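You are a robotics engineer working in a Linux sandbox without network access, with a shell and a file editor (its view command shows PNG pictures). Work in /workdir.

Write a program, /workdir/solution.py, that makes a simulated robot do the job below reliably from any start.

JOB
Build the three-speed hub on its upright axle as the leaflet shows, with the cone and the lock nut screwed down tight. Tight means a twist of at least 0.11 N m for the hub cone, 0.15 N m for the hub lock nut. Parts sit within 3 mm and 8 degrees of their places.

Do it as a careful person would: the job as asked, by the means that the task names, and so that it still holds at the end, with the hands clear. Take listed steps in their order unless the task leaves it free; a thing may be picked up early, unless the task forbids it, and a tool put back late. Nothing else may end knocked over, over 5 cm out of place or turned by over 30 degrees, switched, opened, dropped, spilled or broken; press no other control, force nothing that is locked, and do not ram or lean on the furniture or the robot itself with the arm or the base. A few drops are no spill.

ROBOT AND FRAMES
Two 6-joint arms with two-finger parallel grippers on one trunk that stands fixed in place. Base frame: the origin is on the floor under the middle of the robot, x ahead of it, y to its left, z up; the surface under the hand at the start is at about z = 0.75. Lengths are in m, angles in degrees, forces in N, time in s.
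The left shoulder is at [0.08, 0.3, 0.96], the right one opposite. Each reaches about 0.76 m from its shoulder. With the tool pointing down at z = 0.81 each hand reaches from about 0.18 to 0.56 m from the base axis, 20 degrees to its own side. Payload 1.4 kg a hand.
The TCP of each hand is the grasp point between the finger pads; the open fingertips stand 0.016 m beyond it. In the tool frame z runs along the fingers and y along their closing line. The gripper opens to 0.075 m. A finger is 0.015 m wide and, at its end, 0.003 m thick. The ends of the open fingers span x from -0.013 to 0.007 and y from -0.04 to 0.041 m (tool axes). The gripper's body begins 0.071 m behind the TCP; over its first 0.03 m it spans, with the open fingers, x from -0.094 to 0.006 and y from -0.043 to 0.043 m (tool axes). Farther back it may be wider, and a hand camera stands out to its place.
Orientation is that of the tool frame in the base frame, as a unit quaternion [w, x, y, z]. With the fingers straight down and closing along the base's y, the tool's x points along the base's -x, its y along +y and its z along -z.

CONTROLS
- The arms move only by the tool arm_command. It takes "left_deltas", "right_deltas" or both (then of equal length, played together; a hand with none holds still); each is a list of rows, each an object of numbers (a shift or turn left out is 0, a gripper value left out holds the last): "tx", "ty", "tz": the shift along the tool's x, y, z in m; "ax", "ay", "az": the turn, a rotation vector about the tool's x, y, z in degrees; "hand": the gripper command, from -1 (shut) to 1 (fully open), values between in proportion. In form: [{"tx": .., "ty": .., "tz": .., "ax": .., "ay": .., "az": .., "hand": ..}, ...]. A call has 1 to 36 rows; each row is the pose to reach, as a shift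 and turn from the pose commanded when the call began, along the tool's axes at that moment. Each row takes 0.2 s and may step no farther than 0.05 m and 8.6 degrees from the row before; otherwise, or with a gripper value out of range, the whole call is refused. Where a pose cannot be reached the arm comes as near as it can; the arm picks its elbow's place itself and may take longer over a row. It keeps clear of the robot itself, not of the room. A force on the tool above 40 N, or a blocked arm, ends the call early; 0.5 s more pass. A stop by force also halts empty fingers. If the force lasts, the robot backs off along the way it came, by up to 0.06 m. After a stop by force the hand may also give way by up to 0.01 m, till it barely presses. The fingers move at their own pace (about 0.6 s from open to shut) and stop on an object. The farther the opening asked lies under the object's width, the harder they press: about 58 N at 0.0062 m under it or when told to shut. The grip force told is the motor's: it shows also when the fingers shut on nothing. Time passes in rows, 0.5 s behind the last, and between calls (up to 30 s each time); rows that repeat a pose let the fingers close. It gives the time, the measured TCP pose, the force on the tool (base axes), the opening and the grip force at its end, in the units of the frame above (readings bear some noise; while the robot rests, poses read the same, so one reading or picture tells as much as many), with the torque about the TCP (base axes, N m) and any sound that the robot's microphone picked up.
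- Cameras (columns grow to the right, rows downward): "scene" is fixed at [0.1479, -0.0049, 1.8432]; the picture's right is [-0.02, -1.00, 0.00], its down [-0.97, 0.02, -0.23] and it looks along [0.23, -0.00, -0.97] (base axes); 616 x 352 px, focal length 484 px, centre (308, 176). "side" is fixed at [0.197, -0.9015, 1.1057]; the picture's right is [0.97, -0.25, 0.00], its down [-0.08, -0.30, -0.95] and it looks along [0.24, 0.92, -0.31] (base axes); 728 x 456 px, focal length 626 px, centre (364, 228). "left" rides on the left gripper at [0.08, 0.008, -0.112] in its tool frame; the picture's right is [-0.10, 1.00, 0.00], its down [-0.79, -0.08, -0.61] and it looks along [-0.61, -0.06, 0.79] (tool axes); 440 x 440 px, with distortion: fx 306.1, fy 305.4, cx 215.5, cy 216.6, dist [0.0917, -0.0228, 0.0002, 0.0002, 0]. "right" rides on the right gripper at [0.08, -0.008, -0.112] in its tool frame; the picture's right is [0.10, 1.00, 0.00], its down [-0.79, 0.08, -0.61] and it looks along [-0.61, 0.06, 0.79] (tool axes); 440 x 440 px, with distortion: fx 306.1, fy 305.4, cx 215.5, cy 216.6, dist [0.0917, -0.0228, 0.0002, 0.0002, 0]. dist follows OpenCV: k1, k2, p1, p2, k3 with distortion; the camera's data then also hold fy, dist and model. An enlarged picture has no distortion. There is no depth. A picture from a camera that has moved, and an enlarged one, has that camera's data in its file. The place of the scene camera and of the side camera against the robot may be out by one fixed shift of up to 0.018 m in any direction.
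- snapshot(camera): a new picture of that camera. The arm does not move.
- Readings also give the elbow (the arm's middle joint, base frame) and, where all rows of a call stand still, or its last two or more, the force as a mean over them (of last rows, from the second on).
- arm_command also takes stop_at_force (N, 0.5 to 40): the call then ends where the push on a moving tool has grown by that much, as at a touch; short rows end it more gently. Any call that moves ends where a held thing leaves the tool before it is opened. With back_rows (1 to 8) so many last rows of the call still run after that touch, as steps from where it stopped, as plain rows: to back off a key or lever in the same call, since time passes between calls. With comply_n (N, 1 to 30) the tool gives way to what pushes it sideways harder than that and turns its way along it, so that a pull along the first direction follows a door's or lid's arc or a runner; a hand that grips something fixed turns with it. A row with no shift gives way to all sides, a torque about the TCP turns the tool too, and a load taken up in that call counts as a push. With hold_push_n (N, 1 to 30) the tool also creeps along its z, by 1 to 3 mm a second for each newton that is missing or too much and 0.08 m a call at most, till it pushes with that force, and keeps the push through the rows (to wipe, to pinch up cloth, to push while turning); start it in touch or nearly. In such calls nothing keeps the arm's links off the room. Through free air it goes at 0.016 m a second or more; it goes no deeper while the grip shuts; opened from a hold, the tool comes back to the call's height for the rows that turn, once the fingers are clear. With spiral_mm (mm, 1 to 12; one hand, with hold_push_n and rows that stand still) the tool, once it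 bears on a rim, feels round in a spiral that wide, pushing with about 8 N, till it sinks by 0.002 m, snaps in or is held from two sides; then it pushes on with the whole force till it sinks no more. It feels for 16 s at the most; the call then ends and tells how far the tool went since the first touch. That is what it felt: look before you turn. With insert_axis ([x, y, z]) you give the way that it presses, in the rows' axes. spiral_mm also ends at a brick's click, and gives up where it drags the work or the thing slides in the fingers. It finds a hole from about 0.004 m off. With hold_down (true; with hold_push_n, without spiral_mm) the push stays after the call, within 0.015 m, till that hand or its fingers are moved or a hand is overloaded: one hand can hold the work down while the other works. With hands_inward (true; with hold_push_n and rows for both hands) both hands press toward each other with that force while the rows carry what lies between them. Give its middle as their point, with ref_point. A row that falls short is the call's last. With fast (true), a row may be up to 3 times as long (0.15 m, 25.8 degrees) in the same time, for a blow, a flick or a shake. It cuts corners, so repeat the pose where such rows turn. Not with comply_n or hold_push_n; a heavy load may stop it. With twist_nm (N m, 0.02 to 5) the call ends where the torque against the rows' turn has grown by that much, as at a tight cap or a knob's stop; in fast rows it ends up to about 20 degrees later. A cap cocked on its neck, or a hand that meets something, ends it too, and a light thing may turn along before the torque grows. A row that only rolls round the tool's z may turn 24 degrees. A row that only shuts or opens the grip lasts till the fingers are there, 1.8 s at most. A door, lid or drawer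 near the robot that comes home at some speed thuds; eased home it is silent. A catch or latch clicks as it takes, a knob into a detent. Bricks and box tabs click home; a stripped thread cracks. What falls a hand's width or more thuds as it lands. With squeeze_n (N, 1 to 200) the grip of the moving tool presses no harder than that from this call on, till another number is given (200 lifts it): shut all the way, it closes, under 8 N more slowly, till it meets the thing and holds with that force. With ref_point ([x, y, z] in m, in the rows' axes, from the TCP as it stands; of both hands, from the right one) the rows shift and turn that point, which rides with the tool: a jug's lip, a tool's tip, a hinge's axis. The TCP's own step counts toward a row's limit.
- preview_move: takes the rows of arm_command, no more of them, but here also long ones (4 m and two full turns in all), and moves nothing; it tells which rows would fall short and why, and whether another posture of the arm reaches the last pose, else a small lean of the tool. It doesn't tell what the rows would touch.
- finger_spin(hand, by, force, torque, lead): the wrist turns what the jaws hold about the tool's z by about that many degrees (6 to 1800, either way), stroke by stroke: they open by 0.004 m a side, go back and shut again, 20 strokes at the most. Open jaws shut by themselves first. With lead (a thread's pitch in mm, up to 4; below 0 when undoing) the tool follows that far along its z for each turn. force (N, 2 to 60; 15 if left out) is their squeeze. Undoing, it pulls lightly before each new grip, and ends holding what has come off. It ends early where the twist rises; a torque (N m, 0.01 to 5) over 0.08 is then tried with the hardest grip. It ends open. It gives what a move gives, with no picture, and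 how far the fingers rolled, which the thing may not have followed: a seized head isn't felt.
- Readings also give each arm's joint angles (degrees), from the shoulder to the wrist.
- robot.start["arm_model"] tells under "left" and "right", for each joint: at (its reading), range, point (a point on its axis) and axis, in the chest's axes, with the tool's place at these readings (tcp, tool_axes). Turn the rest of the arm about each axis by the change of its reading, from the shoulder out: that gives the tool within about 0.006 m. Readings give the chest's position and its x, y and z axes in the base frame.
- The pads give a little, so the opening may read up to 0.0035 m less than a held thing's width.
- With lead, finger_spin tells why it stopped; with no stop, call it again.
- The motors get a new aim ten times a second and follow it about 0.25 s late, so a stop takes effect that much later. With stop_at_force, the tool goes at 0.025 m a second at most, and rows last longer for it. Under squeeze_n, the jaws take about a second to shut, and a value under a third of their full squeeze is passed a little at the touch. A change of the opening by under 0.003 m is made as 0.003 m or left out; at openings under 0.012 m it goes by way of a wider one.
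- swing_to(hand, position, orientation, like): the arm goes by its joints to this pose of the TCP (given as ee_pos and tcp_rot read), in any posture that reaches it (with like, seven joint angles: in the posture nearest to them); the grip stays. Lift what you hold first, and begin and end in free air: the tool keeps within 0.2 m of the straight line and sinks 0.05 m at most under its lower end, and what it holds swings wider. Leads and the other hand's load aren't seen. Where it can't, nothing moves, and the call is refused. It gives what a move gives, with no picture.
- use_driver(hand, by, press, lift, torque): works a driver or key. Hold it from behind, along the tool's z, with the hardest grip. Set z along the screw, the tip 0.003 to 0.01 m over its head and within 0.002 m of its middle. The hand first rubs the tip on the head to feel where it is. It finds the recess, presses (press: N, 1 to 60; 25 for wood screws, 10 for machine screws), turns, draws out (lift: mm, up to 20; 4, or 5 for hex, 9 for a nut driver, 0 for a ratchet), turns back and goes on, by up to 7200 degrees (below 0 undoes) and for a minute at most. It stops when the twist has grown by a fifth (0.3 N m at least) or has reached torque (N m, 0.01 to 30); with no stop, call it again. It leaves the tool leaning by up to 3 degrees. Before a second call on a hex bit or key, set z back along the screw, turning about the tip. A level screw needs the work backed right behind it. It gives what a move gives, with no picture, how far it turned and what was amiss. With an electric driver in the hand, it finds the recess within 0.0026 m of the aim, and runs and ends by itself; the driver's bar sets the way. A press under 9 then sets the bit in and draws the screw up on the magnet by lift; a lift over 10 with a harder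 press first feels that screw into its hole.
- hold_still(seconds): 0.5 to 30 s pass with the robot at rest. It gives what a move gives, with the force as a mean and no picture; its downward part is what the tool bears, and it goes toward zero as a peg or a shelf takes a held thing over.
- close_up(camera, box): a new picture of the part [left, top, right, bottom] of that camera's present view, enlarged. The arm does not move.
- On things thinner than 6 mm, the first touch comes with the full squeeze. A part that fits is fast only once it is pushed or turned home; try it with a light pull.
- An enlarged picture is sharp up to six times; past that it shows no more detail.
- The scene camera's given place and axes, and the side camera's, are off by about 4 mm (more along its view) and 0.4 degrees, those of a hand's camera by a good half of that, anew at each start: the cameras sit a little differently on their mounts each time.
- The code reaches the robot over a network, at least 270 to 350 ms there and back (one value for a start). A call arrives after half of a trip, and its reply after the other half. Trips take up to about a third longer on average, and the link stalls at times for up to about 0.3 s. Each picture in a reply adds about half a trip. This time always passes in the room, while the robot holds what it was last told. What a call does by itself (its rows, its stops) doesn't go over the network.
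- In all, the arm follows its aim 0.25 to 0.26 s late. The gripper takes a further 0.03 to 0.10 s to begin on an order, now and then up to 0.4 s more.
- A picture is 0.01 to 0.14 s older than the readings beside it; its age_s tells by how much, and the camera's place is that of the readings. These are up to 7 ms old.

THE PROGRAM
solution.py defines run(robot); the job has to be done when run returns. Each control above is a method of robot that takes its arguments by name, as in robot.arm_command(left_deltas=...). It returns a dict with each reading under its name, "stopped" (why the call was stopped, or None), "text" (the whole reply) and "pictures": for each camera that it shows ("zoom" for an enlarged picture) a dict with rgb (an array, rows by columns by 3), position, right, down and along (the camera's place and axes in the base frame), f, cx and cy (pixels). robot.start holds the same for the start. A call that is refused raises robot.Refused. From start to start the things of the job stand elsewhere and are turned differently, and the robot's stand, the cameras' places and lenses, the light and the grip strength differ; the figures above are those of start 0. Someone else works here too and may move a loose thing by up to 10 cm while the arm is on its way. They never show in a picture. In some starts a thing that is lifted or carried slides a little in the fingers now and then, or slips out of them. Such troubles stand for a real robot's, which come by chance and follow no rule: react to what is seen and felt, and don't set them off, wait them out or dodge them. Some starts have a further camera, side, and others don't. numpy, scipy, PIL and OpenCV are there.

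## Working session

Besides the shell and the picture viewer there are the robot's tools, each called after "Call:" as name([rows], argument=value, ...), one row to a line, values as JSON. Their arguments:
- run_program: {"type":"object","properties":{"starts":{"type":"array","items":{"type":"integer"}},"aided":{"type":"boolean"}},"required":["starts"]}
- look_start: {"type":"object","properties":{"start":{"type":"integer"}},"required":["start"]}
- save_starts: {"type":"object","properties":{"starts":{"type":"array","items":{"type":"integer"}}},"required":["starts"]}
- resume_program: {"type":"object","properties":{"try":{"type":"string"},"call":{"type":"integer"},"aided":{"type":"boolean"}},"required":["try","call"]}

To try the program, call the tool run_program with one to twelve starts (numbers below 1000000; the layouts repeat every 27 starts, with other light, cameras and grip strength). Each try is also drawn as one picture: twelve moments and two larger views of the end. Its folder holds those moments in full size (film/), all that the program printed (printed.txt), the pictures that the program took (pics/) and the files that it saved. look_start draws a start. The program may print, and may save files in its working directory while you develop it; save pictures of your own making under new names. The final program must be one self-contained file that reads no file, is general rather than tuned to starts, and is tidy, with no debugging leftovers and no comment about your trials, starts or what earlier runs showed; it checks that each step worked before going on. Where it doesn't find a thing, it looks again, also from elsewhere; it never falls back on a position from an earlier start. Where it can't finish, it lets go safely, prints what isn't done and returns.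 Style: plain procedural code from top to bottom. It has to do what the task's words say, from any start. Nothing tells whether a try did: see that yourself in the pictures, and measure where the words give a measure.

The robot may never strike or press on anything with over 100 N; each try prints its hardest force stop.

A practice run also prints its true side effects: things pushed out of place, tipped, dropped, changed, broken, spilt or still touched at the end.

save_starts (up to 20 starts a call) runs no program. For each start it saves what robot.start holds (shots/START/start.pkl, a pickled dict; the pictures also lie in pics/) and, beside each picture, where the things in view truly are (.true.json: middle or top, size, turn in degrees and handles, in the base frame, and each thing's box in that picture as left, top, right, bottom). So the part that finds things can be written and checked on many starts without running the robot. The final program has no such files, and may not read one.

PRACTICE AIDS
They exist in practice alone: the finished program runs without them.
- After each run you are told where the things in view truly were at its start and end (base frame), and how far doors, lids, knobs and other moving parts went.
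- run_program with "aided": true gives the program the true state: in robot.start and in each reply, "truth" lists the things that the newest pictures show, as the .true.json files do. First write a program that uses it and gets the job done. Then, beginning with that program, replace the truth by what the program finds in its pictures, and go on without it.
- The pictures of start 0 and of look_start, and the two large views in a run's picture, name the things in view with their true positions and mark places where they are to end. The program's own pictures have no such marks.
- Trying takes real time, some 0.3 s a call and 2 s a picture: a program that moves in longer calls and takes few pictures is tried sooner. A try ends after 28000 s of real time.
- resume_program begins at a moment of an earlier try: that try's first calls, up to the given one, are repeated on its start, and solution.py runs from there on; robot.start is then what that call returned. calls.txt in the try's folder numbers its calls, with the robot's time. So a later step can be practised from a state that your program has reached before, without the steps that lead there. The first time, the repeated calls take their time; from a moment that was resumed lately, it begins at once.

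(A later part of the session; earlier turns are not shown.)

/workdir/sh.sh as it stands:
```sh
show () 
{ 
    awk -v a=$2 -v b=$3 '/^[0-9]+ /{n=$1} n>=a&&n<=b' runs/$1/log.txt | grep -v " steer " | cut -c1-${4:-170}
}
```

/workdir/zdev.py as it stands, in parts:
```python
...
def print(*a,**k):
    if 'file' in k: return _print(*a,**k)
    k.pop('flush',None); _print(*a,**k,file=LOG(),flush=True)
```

```bash
cd /workdir && cat src/g_search.py
```

```text
# ---------------------------------------------------------------- telling parts from the wood

WOOD = np.array([0.20, 0.32], np.float32)
# For each colour: its tint against the wood, and the least and the most that it stands out.
COLOURS = {"brass": ((0.08, 0.6), 0, 2), "grey": ((-0.2, -0.3), 0, 0.7), "blue": ((-0.34, -0.68), 0.55, 2),
           "green": ((-0.9, 0.1), 0.4, 3), "red": ((0.66, -0.2), 0.3, 3)}
# The gear ring's wall may mirror the wood, so that only its top stands out.
GEAR_RING_TOP = [slab(41.9, 42.4, 24.2, 21)]
KINDS = list({kind.name: kind for kind in ORDER}.values())


def against_wood(view):
    """Each pixel's tint less that of the wood round it, and how far apart the two are."""
    tint = (tints(view)[..., :2] - view.arm.grey).astype(np.float32)
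    coarse = cv2.resize(tint, (55, 55), interpolation=cv2.INTER_AREA)
    wood = np.broadcast_to(WOOD, coarse.shape)
    for blur, within in ((25, 0.18), (8, 0.12), (5, 0.1)):
        like = (np.linalg.norm((coarse - wood) * (1.5, 1), axis=2, keepdims=True) < within).astype(np.float32)
        wood = (cv2.GaussianBlur(coarse * like, (0, 0), blur) + 0.01 * wood) / (cv2.GaussianBlur(like, (0, 0), blur)[..., None] + 0.01)
    tint = tint - cv2.resize(wood, tint.shape[1::-1])
    return tint, np.linalg.norm(tint * (1.5, 1), axis=2)


def silhouette(view, shape, T, shrink=1):
    """The pixels that a shape or a tuple of convex solids covers at pose T (camera frame)."""
    mask = np.zeros((view.rgb.shape[0] // shrink, view.rgb.shape[1] // shrink), np.uint8)

    def pixels(points):
        return (((to_pixels(view, apply(T, points)) + 0.5) / shrink - 0.5).clip(-3000, 3000) * 8).round().astype(np.int32)

    for piece in shape:
        if isinstance(shape, tuple):
            cv2.fillConvexPoly(mask, cv2.convexHull(pixels(piece.corners)), 1, shift=3)
        else:
            for z in np.linspace(piece["low"], piece["high"], 2 + int((piece["high"] - piece["low"]) / 1.5)):
                cv2.fillPoly(mask, [pixels(np.c_[loop, np.full(len(loop), z)]) for loop in piece["loops"]], 1, shift=3)
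    return mask


def grown(mask, radius):
    return cv2.dilate(mask.astype(np.uint8), cv2.getStructuringElement(cv2.MORPH_ELLIPSE, (2 * int(radius) + 1,) * 2))


def colour_map(tint, apart, colour):
    """For each pixel: 1 if it has a part's colour, 0 if it is wood, a little for any other colour."""
    middle, least, most = COLOURS[colour]
    alike = (tint @ unit(np.array(middle)) > 0.8 * np.linalg.norm(tint, axis=2)) & (apart > least) & (apart < most)
    return np.clip((apart - 0.08) / 0.1, 0, 1) * np.where(alike, 1.0, 0.25)


def known_pixels(job, view, margin):
    """The pixels that show the gripper, the stand, the leaflet or a part already found, widened by margin millimetres."""
    back, size = inverse(view.eye), np.array(view.rgb.shape[1::-1])
    mask = silhouette(view, gripper_solids(view.arm.width, 2.5)[:-1], inverse(view.arm.mount))
    for shape, T in [(STAND + AXLE, job.stand), (job.leaflet, np.eye(4))] + [(part.kind.shape, part.pose) for part in job.parts]:
        depth = max((back @ T)[2, 3], 200) if isinstance(shape, list) else 400
        if isinstance(shape, tuple) or (np.abs(to_pixels(view, (back @ T)[:3, 3]) - size / 2) < size / 2 + 170 * view.f / depth).all():
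            mask |= grown(silhouette(view, shape, back @ T), 1 + margin * view.f / depth)
    return mask > 0


def slide(view, shape, at, maps):
    """Slides a shape's silhouette over the picture. Returns how well it fills a patch of its colour, and the pose there."""
    like, odd, free = maps
    T = inverse(view.eye) @ at
    inside = silhouette(view, shape, T, 4)
    ring = grown(inside, 2 + view.f / T[2, 3]) - grown(inside, 1)
    if not inside.any():
        return 0.0, at
    x, y, w, h = cv2.boundingRect(ring | inside)

    def total(image, mask):
        return cv2.filter2D(image, -1, mask[y:y + h, x:x + w].astype(np.float32), borderType=cv2.BORDER_CONSTANT)

    seen = total(free, inside)
    fill = total(like * free, inside) / np.maximum(seen, 0.75 * inside.sum()) - total(odd * free, ring) / np.maximum(total(free, ring), 1)
    row, column = np.unravel_index(fill.argmax(), fill.shape)
    shift = 4 * np.array([column - x - w // 2, row - y - h // 2])
    return fill.max(), pose(on_level(view, to_pixels(view, T[:3, 3]) + shift, TABLE) - at[:3, 3]) @ at


def fit_lying(view, kind, at, reach, screens):
    """Fits a part that lies near a pose, whichever way it is turned. Returns its pose and the share of its edges found."""
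    spread = (reach, reach, 1, 0.3, 0.3, 5 if kind.period else 0.01)
    fits = [locate([view], kind.shape, at, spread, reach, screens)]
    if kind.period:
        back, middle = inverse(view.eye), pose((kind.middle, 0, 0))
        turned = [fits[0][0] @ middle @ spin(turn) @ inverse(middle) for turn in np.arange(7.5, kind.period - 3, 7.5)]
        turned.sort(key=lambda T: -edge_score(view, kind.shape, back @ T))
        fits += [locate([view], kind.shape, T, spread, 2, screens) for T in turned[:1 + int(kind.period // 120)]]
    T, found = max(fits, key=lambda fit: fit[1])
    return pose(T[:3, 3], (0, 0, heading(T[:, 0]))), found


def identify(job, view):
    """The best match between a kind of part and something unknown in an enlarged picture, as a part with its score."""
    tint, apart = against_wood(view)
    free, odd = (cv2.resize(image.astype(np.float32), None, fx=0.25, fy=0.25, interpolation=cv2.INTER_AREA)
                 for image in (~known_pixels(job, view, 1.5), apart > 0.16))
    likes = {colour: cv2.resize(colour_map(tint, apart, colour).astype(np.float32), free.shape[::-1], interpolation=cv2.INTER_AREA)
             for colour in COLOURS}
    guesses = []
    for kind in KINDS:
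        middle = on_level(view, np.array(view.rgb.shape[1::-1]) / 2, TABLE + kind.height / 2) * (1, 1, 0) + UP * TABLE
        yaws = np.arange(0, kind.period or 1, 6.5 if kind is DRIVER else 15 if kind in (PAWL, CLUTCH) else 30)
        slid = [slide(view, shape, pose(middle, (0, 0, yaw)) @ pose((-kind.middle, 0, 0)), (likes[kind.colour], odd, free))
                for yaw in yaws for shape in [kind.shape] + [GEAR_RING_TOP] * (kind is GEAR_RING)]
        guesses.append((*max(slid, key=lambda guess: guess[0]), kind))
    parts = []
    for fill, at, kind in sorted(guesses, key=lambda guess: -guess[0])[:4]:
        if fill > 0.2:
            T, found = fit_lying(view, kind, at, 3, screens_near(job, at[:3, 3]))
            T[2, 3] = TABLE
            parts.append(SimpleNamespace(kind=kind, pose=T, score=found * (0.5 + 0.5 * fill), fitted=False, done=False, base=None, seat=None))
    note("identify", view, sorted(parts, key=lambda part: -part.score))
    return max(parts, key=lambda part: part.score, default=None)


# ---------------------------------------------------------------- searching the table

CELL = 5
CELLS = np.stack(np.meshgrid(np.arange(170, 900, CELL), np.arange(-660, 661, CELL), [TABLE], indexing="ij"), -1)[:, :, 0]
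LEAFLET = np.r_[box((-3, 250), (-220, 220), (0,)), box((110, 150), (-220, 220), (270,))]


def within_table(job, points):
    return ((points[..., :2] > job.table[0]) & (points[..., :2] < job.table[1])).all(-1)


def map_room(job, wood, looked):
    """Takes the table's edges from where wood was seen, and the leaflet from the wide patch behind the stand without any."""
    solid = cv2.morphologyEx(wood.astype(np.uint8), cv2.MORPH_OPEN, np.ones((5, 5)))
    xs, ys = CELLS[solid.sum(1) > 12, 0, 0], CELLS[0, solid.sum(0) > 12, 1]
    if len(xs) and len(ys):
        job.table = np.array([(xs.min(), ys.min()), (xs.max(), ys.max())])
        left, back = max(ys.max(), 400), max(xs.max(), 760)
        job.walls = TRUNK + (convex(box((-400, 2000), (left, 2000), (0, 2000))), convex(box((back, 2000), (-2000, 2000), (0, 2000))))
    offsets = np.stack(np.meshgrid(*[np.arange(-250, 251, CELL)] * 2, indexing="ij"), -1)
    behind_stand, best = (CELLS[..., 0] > job.stand[0, 3] + 70) & (np.abs(CELLS[..., 1] - job.stand[1, 3]) < 250), 1.35
    for yaw in range(-20, 21, 2):
        depth, side = offsets @ toward(yaw)[:2], np.abs(offsets @ toward(yaw + 90)[:2])
        inside = (depth > 0) & (depth < 80) & (side < 210)
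        around = (depth > -30) & (depth < 80) & (side < 240) & ~inside
        score = behind_stand * sum(cv2.filter2D(image.astype(np.float32), -1, np.float32(mask / mask.sum()), borderType=cv2.BORDER_CONSTANT)
                                   for image, mask in ((looked & ~wood, inside), (wood, around)))
        if score.max() > best:
            best, foot = score.max(), pose(CELLS.reshape(-1, 3)[score.argmax()], (0, 0, yaw))
            job.leaflet = (convex(apply(foot, LEAFLET)),)


def wood_cells(view, apart, gripper):
    """The cells of the table that a picture shows as bare wood, and those that it shows at all."""
    local = apply(inverse(view.eye), CELLS)
    pixels, near = to_pixels(view, local), (local[..., 2] > 50) & (np.linalg.norm(local, axis=2) < 700)
    plain = (apart < 0.11) & (np.linalg.norm((tints(view)[..., :2] - view.arm.grey - WOOD) * (1.5, 1), axis=2) < 0.22)
    plain &= grown(cv2.erode(np.uint8(apart > 0.16), np.ones((2, 2))), 3) == 0
    return (near & (sample(np.float32(image & ~gripper), pixels) > 0.9) for image in (plain, np.ones_like(plain)))


def odd_patches(job, view, apart, gripper):
    """The places and widths of patches on the table that are neither wood nor anything known, the largest first."""
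    rows, columns = np.indices(apart.shape)
    odd = (apart > 0.16) & ~known_pixels(job, view, 5) & within_table(job, on_level(view, np.dstack([columns, rows]), TABLE))
    odd = cv2.morphologyEx(cv2.morphologyEx(odd.astype(np.uint8), cv2.MORPH_OPEN, np.ones((2, 2))), cv2.MORPH_CLOSE, np.ones((5, 5)))
    count, labels, stats, _ = cv2.connectedComponentsWithStats(odd)
    cut = grown(gripper, 2) > 0
    cut[:3] = cut[:, :3] = cut[:, -3:] = True
    patches = []
    for k in 1 + np.argsort(-stats[1:count, cv2.CC_STAT_AREA]):
        place = on_level(view, stats[k, :2] + stats[k, 2:4] / 2, TABLE + 8)
        scale = apply(inverse(view.eye), place)[2] / view.f
        area, width = stats[k, cv2.CC_STAT_AREA] * scale ** 2, stats[k, 2:4].max() * scale
        if area > max(45, 0.1 * width ** 2) and width < 190 and np.linalg.norm(place - view.eye[:3, 3]) < 580 and not cut[labels == k].any():
            patches.append((place, width))
    return patches


def middle_of(part):
    return apply(part.pose, (part.kind.middle, 0, 0))


def name_patch(job, arm, place, width):
    """Enlarges a patch and notes the parts in it. Tells whether there were any."""
    view, count = close_up(arm, place, 1.3 * width + 25), len(job.parts)
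    while (part := identify(job, view)) is not None and part.score > 0.44:
        rivals = [other for other in job.parts if not other.fitted
                  and np.linalg.norm((middle_of(other) - middle_of(part))[:2]) < 0.7 * (other.kind.radius + part.kind.radius)]
        if any(other.score >= part.score for other in rivals):
            break
        job.parts = [other for other in job.parts if all(other is not rival for rival in rivals)] + [part]
        note("FOUND", part.kind.name, middle_of(part)[:2], heading(part.pose[:, 0]), part.score)
    return len(job.parts) > count


def lookouts(arm):
    """Poses high above the table from which the arm can look over it."""
    poses = [tool_pose(arm.points[0] * (1, 1, 0) + reach * toward(yaw) + (0, 0, 1000), yaw, pitch) for reach in range(170, 471, 60)
             for yaw in arm.outward * np.arange(-75, 61, 15) for pitch in (-12, 0, 12, 24)]
    return [T for T in poses if 170 < T[0, 3] < 530 and arm.outward * T[1, 3] > 0 and reaches(arm, T, 5)]


def in_sight(arm, T, cells, screens):
    """Which cells the camera sees from near by and past the shut fingers and the screens, with the tool at T."""
    eye = T @ arm.mount
    local = apply(inverse(eye), cells)
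    across, down = np.abs(local[:, 0]) / np.maximum(local[:, 2], 1), local[:, 1] / np.maximum(local[:, 2], 1)
    seen = (np.linalg.norm(local, axis=1) < 530) & (across < 0.62) & (down > -0.62) & (down < np.minimum(0.3, 1.3 * across - 0.24))
    seen[seen] = ~covered(screens, cells[seen], eye[:3, 3])
    return seen


def tall_things(job):
    solids = [apply(job.stand, prism(10, 0, AXLE_TIP)), apply(job.stand, box((-22, 22), (-26, 26), (0, 20)))]
    solids += [apply(part.pose, prism(part.kind.radius, 0, part.kind.height)) for part in job.parts if part.pose[2, 3] + part.kind.height > TABLE + 20]
    return tuple(convex(corners) for corners in solids) + job.leaflet


def taken_cells(job):
    """The cells under and close round the stand, the leaflet and the parts already found."""
    taken = (np.abs(apply(inverse(job.stand), CELLS)[..., :2]) < (42, 62)).all(2)
    for solid in job.leaflet:
        taken |= distance_to(solid, CELLS.reshape(-1, 3) + 5 * UP).reshape(taken.shape) < 8
    for part in job.parts:
        taken |= np.linalg.norm((CELLS - middle_of(part))[..., :2], axis=2) < part.kind.radius + 7
    return taken


def go_to_lookout(job, weights, least):
    """Moves the arm that can see most of the weighted cells for the shortest way. Returns it, or None if none sees enough."""
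    cells, weights, screens = CELLS[weights > 0], weights[weights > 0], tall_things(job)
    stride, options = 1 + len(cells) // 1200, []
    for arm in job.arms:
        other = other_arm(job, arm)
        for T in arm.lookouts:
            gain = stride * weights[::stride] @ in_sight(arm, T, cells[::stride], screens)
            way = np.linalg.norm(difference(T, arm.aim) * (1, 1, 1, 4, 4, 4))
            if gain > least and way > 50:
                options.append((gain / (600 + way + np.linalg.norm(difference(parking_pose(other), other.aim)[:3])), arm, T))
    for _, arm, T in sorted(options, key=lambda option: -option[0]):
        if clearance(job, T, gripper_solids(0), job.fixed_points) > 15:
            make_room(job, arm, T)
            if arm.opening:
                set_fingers(arm, 0, squeeze_n=200)
            if plan_route(job, arm, arm.aim, T):
                travel(job, arm, T)
                return arm
    return None


def missing(job):
    return [kind for kind in KINDS if sum(part.kind is kind for part in job.parts) < sum(other is kind for other in ORDER)]


def search(job, near=None, mapping=False):
    """Looks over the table, or the part of it near a point, for parts not yet found; with mapping, also for its edges."""
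    area = (np.abs(CELLS[..., 1] - job.stand[1, 3]) < 500) & (CELLS[..., 0] < 770)
    area &= True if near is None else np.linalg.norm(CELLS[..., :2] - near[:2], axis=2) < 135
    wood, looked, tries, puzzles = np.zeros_like(area), np.zeros_like(area), np.zeros(area.shape), []
    for _ in range(30 if near is None else 6):
        unknown = area & ~wood & ~taken_cells(job) & (within_table(job, CELLS) | (mapping & ~looked))
        unknown = cv2.morphologyEx(unknown.astype(np.uint8), cv2.MORPH_OPEN, np.ones((2, 2))) > 0
        if not missing(job):
            unknown &= mapping & ~looked
        arm = go_to_lookout(job, unknown * 0.3 ** tries, 2 if missing(job) else 400)
        if arm is None:
            break
        view = snapshot(arm)
        apart, gripper = against_wood(view)[1], silhouette(view, gripper_solids(arm.width, 2.5)[:-1], inverse(arm.mount)) > 0
        bare, shown = wood_cells(view, apart, gripper)
        wood, looked = wood | bare, looked | shown
        tries += in_sight(arm, arm.aim, CELLS.reshape(-1, 3), tall_things(job)).reshape(area.shape)
        if mapping:
            map_room(job, wood, looked)
        note("scan", job, view, wood, looked, unknown)
        done = []
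        while missing(job):
            patches = [(place, width) for place, width in odd_patches(job, view, apart, gripper)
                       if sum(np.linalg.norm(place - other) < 15 for other in puzzles + 2 * done) < 2]
            if not patches:
                break
            done.append(patches[0][0])
            if not name_patch(job, arm, *patches[0]):
                puzzles.append(patches[0][0])
```

```bash
cd /workdir && . ./sh.sh; show 035_start130 820 935 190
```

```text
822 1254 grip 40.4 12.8 [0.01, 0.03, -0.01]
823 1256 stroke 49.91 [0.01, -0.02, -0.1] [-6.3, -3.3, 0.1] 40.4 [1.69 -0.31 1.27 -0.48 -0.75 -0.41] None
825 1258 hub pawl plate [-0.11 0.6 91.99 0.25 149.56] [0.47 1.31 -0.31] [0.66 0.6]
827 1261 adrift right False [-2.92 0.53 -5.37 -0.33 0.38 -0.07]
833 1273 look left blue pawl 0.9 [0.36 0.36 -1.17 -0.2 0.24 0.24]
837 1278 look left blue pawl 0.89 [-1.02 0.38 0.93 0.06 0.25 -0.01]
838 1280 width 17.2 49.3
840 1282 hand left blue pawl 0.96 [0.55 -0.21 -0.18 0.88 0.26 1.06]
844 1292 anchor right stand 0.83 [0.19 0.99 -0.74 0. 0.01 0.08]
845 1292 hand left blue pawl 0.88 [-0. 0.09 -0.02 0.75 -0.1 1.69]
847 1292 measure [-0.1 0.1 0. -0. 0.2 0.1 1.4 0.4 -0.3 0.4 0.4 -0.6 -0.2 0.4 -0.2 0. -0.3 0.1] [0.84 0.38 0.65 0.86 0.74 0.69]
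847 1292 line up [10.25 -3.94 -16.31 -0.56 -0.05 -1.59]
853 1305 measure [0.1 -0.1 0. -0.2 -0.4 -0.9 1.4 0.6 -0. 0.3 0.4 -0.3 -0.2 0.5 0.1 -0.1 -0.2 -0.] [0.81 0.77 0.7 0.85 0.71 0.69]
853 1305 line up [0.01 -0.95 1.24 0.01 0.36 0.92]
856 1309 measure [-0.1 -0. -0. -0.1 0.2 -0.1 1.3 0.6 0.1 0.3 0.5 -0.3 -0.2 0.5 0.1 -0. -0.2 -0.] [0.79 0.76 0.72 0.85 0.78 0.68]
856 1309 line up [0.19 -0.26 -0.61 0.08 -0.29 0.09]
860 1315 lower 104 [0.3 -0.5 111.1 -0.5] [-0.3 0.1 108.1 0.8] [-0.2 -0.3 105. 2.1] [-0.1 -0.3 103.1 0.6]
860 1315 lower 103.14
866 1324 anchor left stand 0.78 [-0.17 0.42 -0.46 0.14 0.08 0.02]
867 1324 hub pawl plate [-0.47 0.27 91.87 0.43 149.38] [-0.04 0.33 -0.45] [0.65 0.78]
868 1324 hub blue pawl [-13.85 8.13 102.51 5.18 -116.4] [0.01 0.35 -0.09] [0.76 0.78]
869 1324 hub blue pawl [-13.59 8.2 101.81 3.63 -114.56] [-0.06 0.23 -0.32] [0.72 0.84]
869 1324 HUNG blue pawl 2.11
874 1336 hub blue pawl [-13.57 8.04 102.18 5.89 -114.84] [0.05 0.49 0.38] [0.73 0.57]
878 1342 grip 9.6 49.6 [-0.06, -0.05, 0.03]
881 1346 grip 8.8 50.0 [-0.22, -0.15, 0.05]
883 1349 grip 8.8 50.0 [-0.01, -0.01, -0.01]
887 1354 grip 6.8 50.2 [-0.04, -0.02, -0.01]
Trouble: the fingers missed the blue pawl.
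889 1358 adrift left False [-3.41 -1.3 -5.5 0.06 0.59 -0.62]
895 1369 anchor right stand 0.83 [0.06 0.85 -0.5 -0.05 0.08 0.03]
898 1374 anchor left stand 0.78 [-0.82 0.05 -0.39 0.1 0.1 -0.03]
899 1374 hub pawl plate [0.03 0.06 91.8 0.69 149.26] [0.01 -0.02 -0.26] [0.59 0.82]
900 1374 hub blue pawl [-13.56 7.86 99.33 0.62 -104.02] [-0.02 0.13 -0.37] [0.41 0.84]
901 1374 hub blue pawl [-13.26 7.92 99.94 0.21 -104.95] [0.14 0.19 -0.02] [0.38 0.78]
902 1374 hub blue pawl [-13.37 8.05 99.54 0.46 -99.29] [0.01 0.15 -0.3] [0.29 0.75]
903 1374 hub blue pawl [-13.57 7.86 99.55 0.91 -103.3] [-0.04 0.11 -0.12] [0.39 0.8]
Trouble: the blue pawl is not on the hub.
910 1391 anchor right stand 0.84 [-0.34 1.6 -0.52 -0.04 0.09 0.12]
913 1396 anchor left stand 0.77 [-0.88 -0.26 -0.42 0.1 0.08 -0.04]
914 1396 hub pawl plate [-0.06 0.14 91.85 0.47 149.04] [0.03 -0.01 -0.41] [0.58 0.81]
915 1396 hub blue pawl [-13.66 7.91 99.71 0.6 -128.54] [-0.11 0.1 -0.39] [0.4 0.83]
916 1396 hub blue pawl [-13.23 7.92 99.97 0.63 -132.29] [0.07 0.29 -0.04] [0.36 0.8]
917 1396 hub blue pawl [-13.23 7.94 99.62 0.98 -130.87] [-0.05 0.2 -0.25] [0.4 0.76]
918 1396 hub blue pawl [-13.68 7.91 99.87 0.69 -128.08] [-0.13 0.17 -0.21] [0.38 0.81]
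921 1405 scan left [307. 54. 1000.] 24 [185. -550. 885. 425.] [array([733., -16., 750.])] 1866
926 1413 scan right [311. -155. 999.] 24 [185. -550. 885. 425.] [array([733., -16., 750.])] 205
928 1416 scan right [397. -211. 999.] 12 [185. -550. 885. 425.] [array([733., -16., 750.])] 4
929 1416 identify blue pawl 0.34 |
931 1421 scan right [313. -155. 998.] 0 [185. -550. 885. 425.] [array([733., -16., 750.])] 18611
933 1424 scan right [233. -300. 1001.] 0 [185. -550. 885. 425.] [array([733., -16., 750.])] 11204
```

```bash
cd /workdir && python3 - <<'E'
import glob,re,numpy as np
out=[]
for f in sorted(glob.glob('runs/03[245]_start*/log.txt')):
    pl=None; last=None
    for l in open(f):
        m=re.match(r'\d+ \d+ hub (pawl plate|blue pawl) \[([^\]]*)\] \[[^\]]*\] \[([^\]]*)\]',l)
        if m:
            v=[float(x) for x in m[2].split()]; fo=float(m[3].split()[0])
            if m[1]=='pawl plate': pl=v[4]
            else: last=(round((v[4]-pl-96+90)%180-90,1),round(v[2],1),round(v[3],1),fo)
        if l.startswith('CHECKPOINT 12') or l.startswith('CHECKPOINT 13'): out.append(last)
a=np.array(out); print(len(a)); print(np.percentile(a,[0,5,50,95,100],axis=0))
E
grep -h "HUNG" runs/0[23]*_start*/log.txt | cut -d' ' -f3- | sort | head -30
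. ./sh.sh; show 035_start128 1455 1490 200 | head -40
```

```text
65
[[-4.300e+00  9.880e+01  1.000e-01  7.200e-01]
 [-1.520e+00  9.910e+01  2.000e-01  7.500e-01]
 [ 8.000e-01  9.960e+01  5.000e-01  8.000e-01]
 [ 2.880e+00  9.998e+01  9.000e-01  8.780e-01]
 [ 3.400e+00  1.001e+02  1.200e+00  9.200e-01]]
HUNG blue pawl 2.11
HUNG small ball cage 2.08
1456 2380 grip 16.0 29.6 [-0.01, -0.05, -0.05]
   [call 1457 arm_command] stopped=stopped in row 3 (right hand): the torque grew by the amount asked; the commanded pose is now the measured one []
1457 2382 stroke -15.31 [0.06, -0.02, 0.07] [-1.8, -2.3, -0.2] 16.0 [0. 0. 0. 0. 0. 0.] stopped in row 3 (right hand): the torque grew by the amount asked; the commanded pose is now the measured one
1459 2383 hub lock nut [0.16 0.2 148.16 0.42 10.53] [1.1 0.79 -0.57] [0.87 0.69]
1462 2388 grip 16.0 29.4 [-0.04, -0.04, 0.01]
   [call 1463 arm_command] stopped=stopped in row 4 (right hand): the held thing left the tool; the commanded pose is now the measured one ['stopped in row 4 (right hand): the held thing left the tool
1463 2391 stroke -23.61 [0.0, -0.19, -0.09] [-1.5, -1.4, -0.6] 9.2 [0. 0. 0. 0. 0. 0.] stopped in row 4 (right hand): the held thing left the tool; the commanded pose is now the measured one
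1465 2392 hub lock nut [0.22 0.2 148.05 0.07 4.77] [0.85 0.62 -0.45] [0.82 0.65]
1469 2399 grip 16.0 28.6 [0.03, 0.02, 0.04]
   [call 1470 arm_command] stopped=stopped in row 3 (right hand): the torque grew by the amount asked; the commanded pose is now the measured one []
1470 2400 stroke -6.81 [0.07, -0.09, -0.15] [-4.3, -2.2, -3.2] 16.3 [0. 0. 0. 0. 0. 0.] stopped in row 3 (right hand): the torque grew by the amount asked; the commanded pose is now the measured one
1472 2402 hub lock nut [0.1 0.15 148.15 0.16 -2.81] [1.18 0.92 -0.68] [0.88 0.65]
1477 2409 grip 16.0 28.2 [0.07, -0.04, 0.01]
   [call 1478 arm_command] stopped=stopped in row 3 (right hand): the torque grew by the amount asked; the commanded pose is now the measured one []
1478 2410 stroke -5.14 [0.06, -0.06, -0.11] [-2.2, -1.3, 0.9] 16.0 [0. 0. 0. 0. 0. 0.] stopped in row 3 (right hand): the torque grew by the amount asked; the commanded pose is now the measured one
1480 2411 hub lock nut [0.16 0.14 148.13 0.07 -8.68] [1.02 0.82 -0.42] [0.89 0.63]
1481 2414 adrift right True [0.15 -0.37 -0.87 -0.18 0.02 0.24]
1487 2424 anchor right stand 0.85 [-0.13 0.6 -0.5 -0.03 0.06 0.06]
1490 2428 anchor left stand 0.82 [-0.52 -0.36 -0.42 0.12 0.05 -0.07]
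```

```bash
cd /workdir && . ./sh.sh; show 035_start133 1715 1760 150 | grep -v "\[call" | head -30; grep -n "HUNG small" runs/0[23]*_start*/log.txt | cut -c1-80; show 035_start132 106 130 210; awk '/^[0-9]+ /{n=$1} n>=106&&n<=130' runs/035_start132/log.txt | grep " steer " | cut -c1-200
```

```text
1715 2721 hub lock nut [0.05 -0.08 149.48 0.31 40.73] [0.43 0.36 0.14] [0.77 0.62]
1719 2729 grip 16.1 27.8 [-0.02, -0.1, -0.02]
1720 2732 stroke -59.71 [0.0, -0.03, 0.16] [-11.0, -10.4, 0.1] 16.1 [-0.24 0.41 1.8 0.32 0.04 0.6] None
1722 2734 hub lock nut [0.07 -0.11 149.32 0.2 -19.45] [-0.02 0.68 0.38] [0.73 0.62]
1727 2743 grip 9.1 34.5 [0.03, 0.24, 0.04]
1730 2748 grip 16.1 28.9 [0.09, -0.13, -0.02]
1731 2752 stroke -59.32 [0.02, -0.01, 0.11] [-8.1, -8.7, 0.1] 16.1 [-0.41 0.85 -0.93 0.44 0.02 0.89] None
1733 2753 hub lock nut [0.05 -0.14 149.15 0.25 -79.28] [0.33 0.35 0.33] [0.73 0.61]
1735 2758 grip 16.0 27.5 [0.08, -0.09, -0.01]
1736 2762 stroke -59.7 [0.01, 0.01, 0.12] [-6.4, -8.2, -0.4] 16.0 [-0.43 0.86 0.7 0.17 0.07 0.66] None
1738 2764 hub lock nut [0.08 -0.06 148.97 0.38 -139.12] [-0.08 0.82 0.56] [0.77 0.55]
1741 2770 grip 16.0 28.6 [-0.05, -0.01, 0.0]
1742 2774 stroke -59.78 [0.06, 0.09, 0.16] [6.4, 3.6, 0.2] 16.0 [0.21 1.09 2.24 0.56 -0.11 0.84] None
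1744 2776 hub lock nut [-0. -0.19 148.8 0.43 160.74] [0.24 0.04 0.4] [0.81 0.59]
1748 2783 grip 16.0 28.9 [0.01, 0.0, 0.0]
1749 2787 stroke -59.78 [-0.01, -0.05, 0.11] [-7.7, -8.6, -0.7] 16.0 [0.01 0.54 -1.87 0.44 0.12 0.63] None
1751 2788 hub lock nut [0.06 -0.08 148.62 0.4 100.75] [0.45 0.29 0.3] [0.79 0.62]
1756 2796 grip 16.0 34.1 [-0.04, -0.08, -0.02]
1757 2800 stroke -59.6 [0.12, -0.05, 0.14] [-10.2, -11.0, -0.2] 16.0 [-0.09 0.63 3.42 0.36 -0.34 0.9] None
1759 2801 hub lock nut [-0.01 -0.09 148.49 0.42 40.68] [0.31 0.45 0.66] [0.71 0.64]
runs/030_start20/log.txt:611:1064 1515 HUNG small ball cage 2.08
108 163 look left blue pawl 0.89 [1.9 -4.79 0.64 -0.1 -0.09 0.33]
115 172 look left blue pawl 0.93 [0.35 -0.67 0.32 0.04 0.2 -2.53]
119 176 look left blue pawl 0.9 [2.79 0.61 -0.43 -0.29 -0.03 0.35]
123 180 look left blue pawl 0.94 [-0.33 0.32 0.17 0.09 0.15 0.11]
Trouble: the fingers can't get round the blue pawl.
125 187 WAY large ball cage left 45 280 4.0 -20.23 3.27
128 196 look left large ball cage 0.59 [1.49 -4.23 -0.51 -0.34 -0.04 -0.]
110 167 steer [2.4 -4.1 -2.5] [-3.3 -1.4 -4.4] [4.6 -1.1 7.9 -0.3 -0.7 0.4]
114 172 steer [4.9 -1.7 -1.] [-3.4 0.7 -0.4] [-0.4 0.8 4.5] [-1. 0.2 3.1 0.2 0.5 0.3]
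118 176 steer [-0.9 -0.4 3.5] [-1.7 0.4 -9.9] [2.9 0.2 -0.9] [2.6 -0.4 -1. -0.2 -0.6 0.4]
122 180 steer [5.4 0.2 -1.4] [4.4 -0.6 -0.5] [0.7 0.3 1.] [-2. 1.2 4.3 0.4 0.2 -0.2]
129 198 steer [-0.2 -5.2 -7.9] [0.2 0.2 -0.8] [0.2 0.2 -0.8 -0.1 0.2 0.]
```

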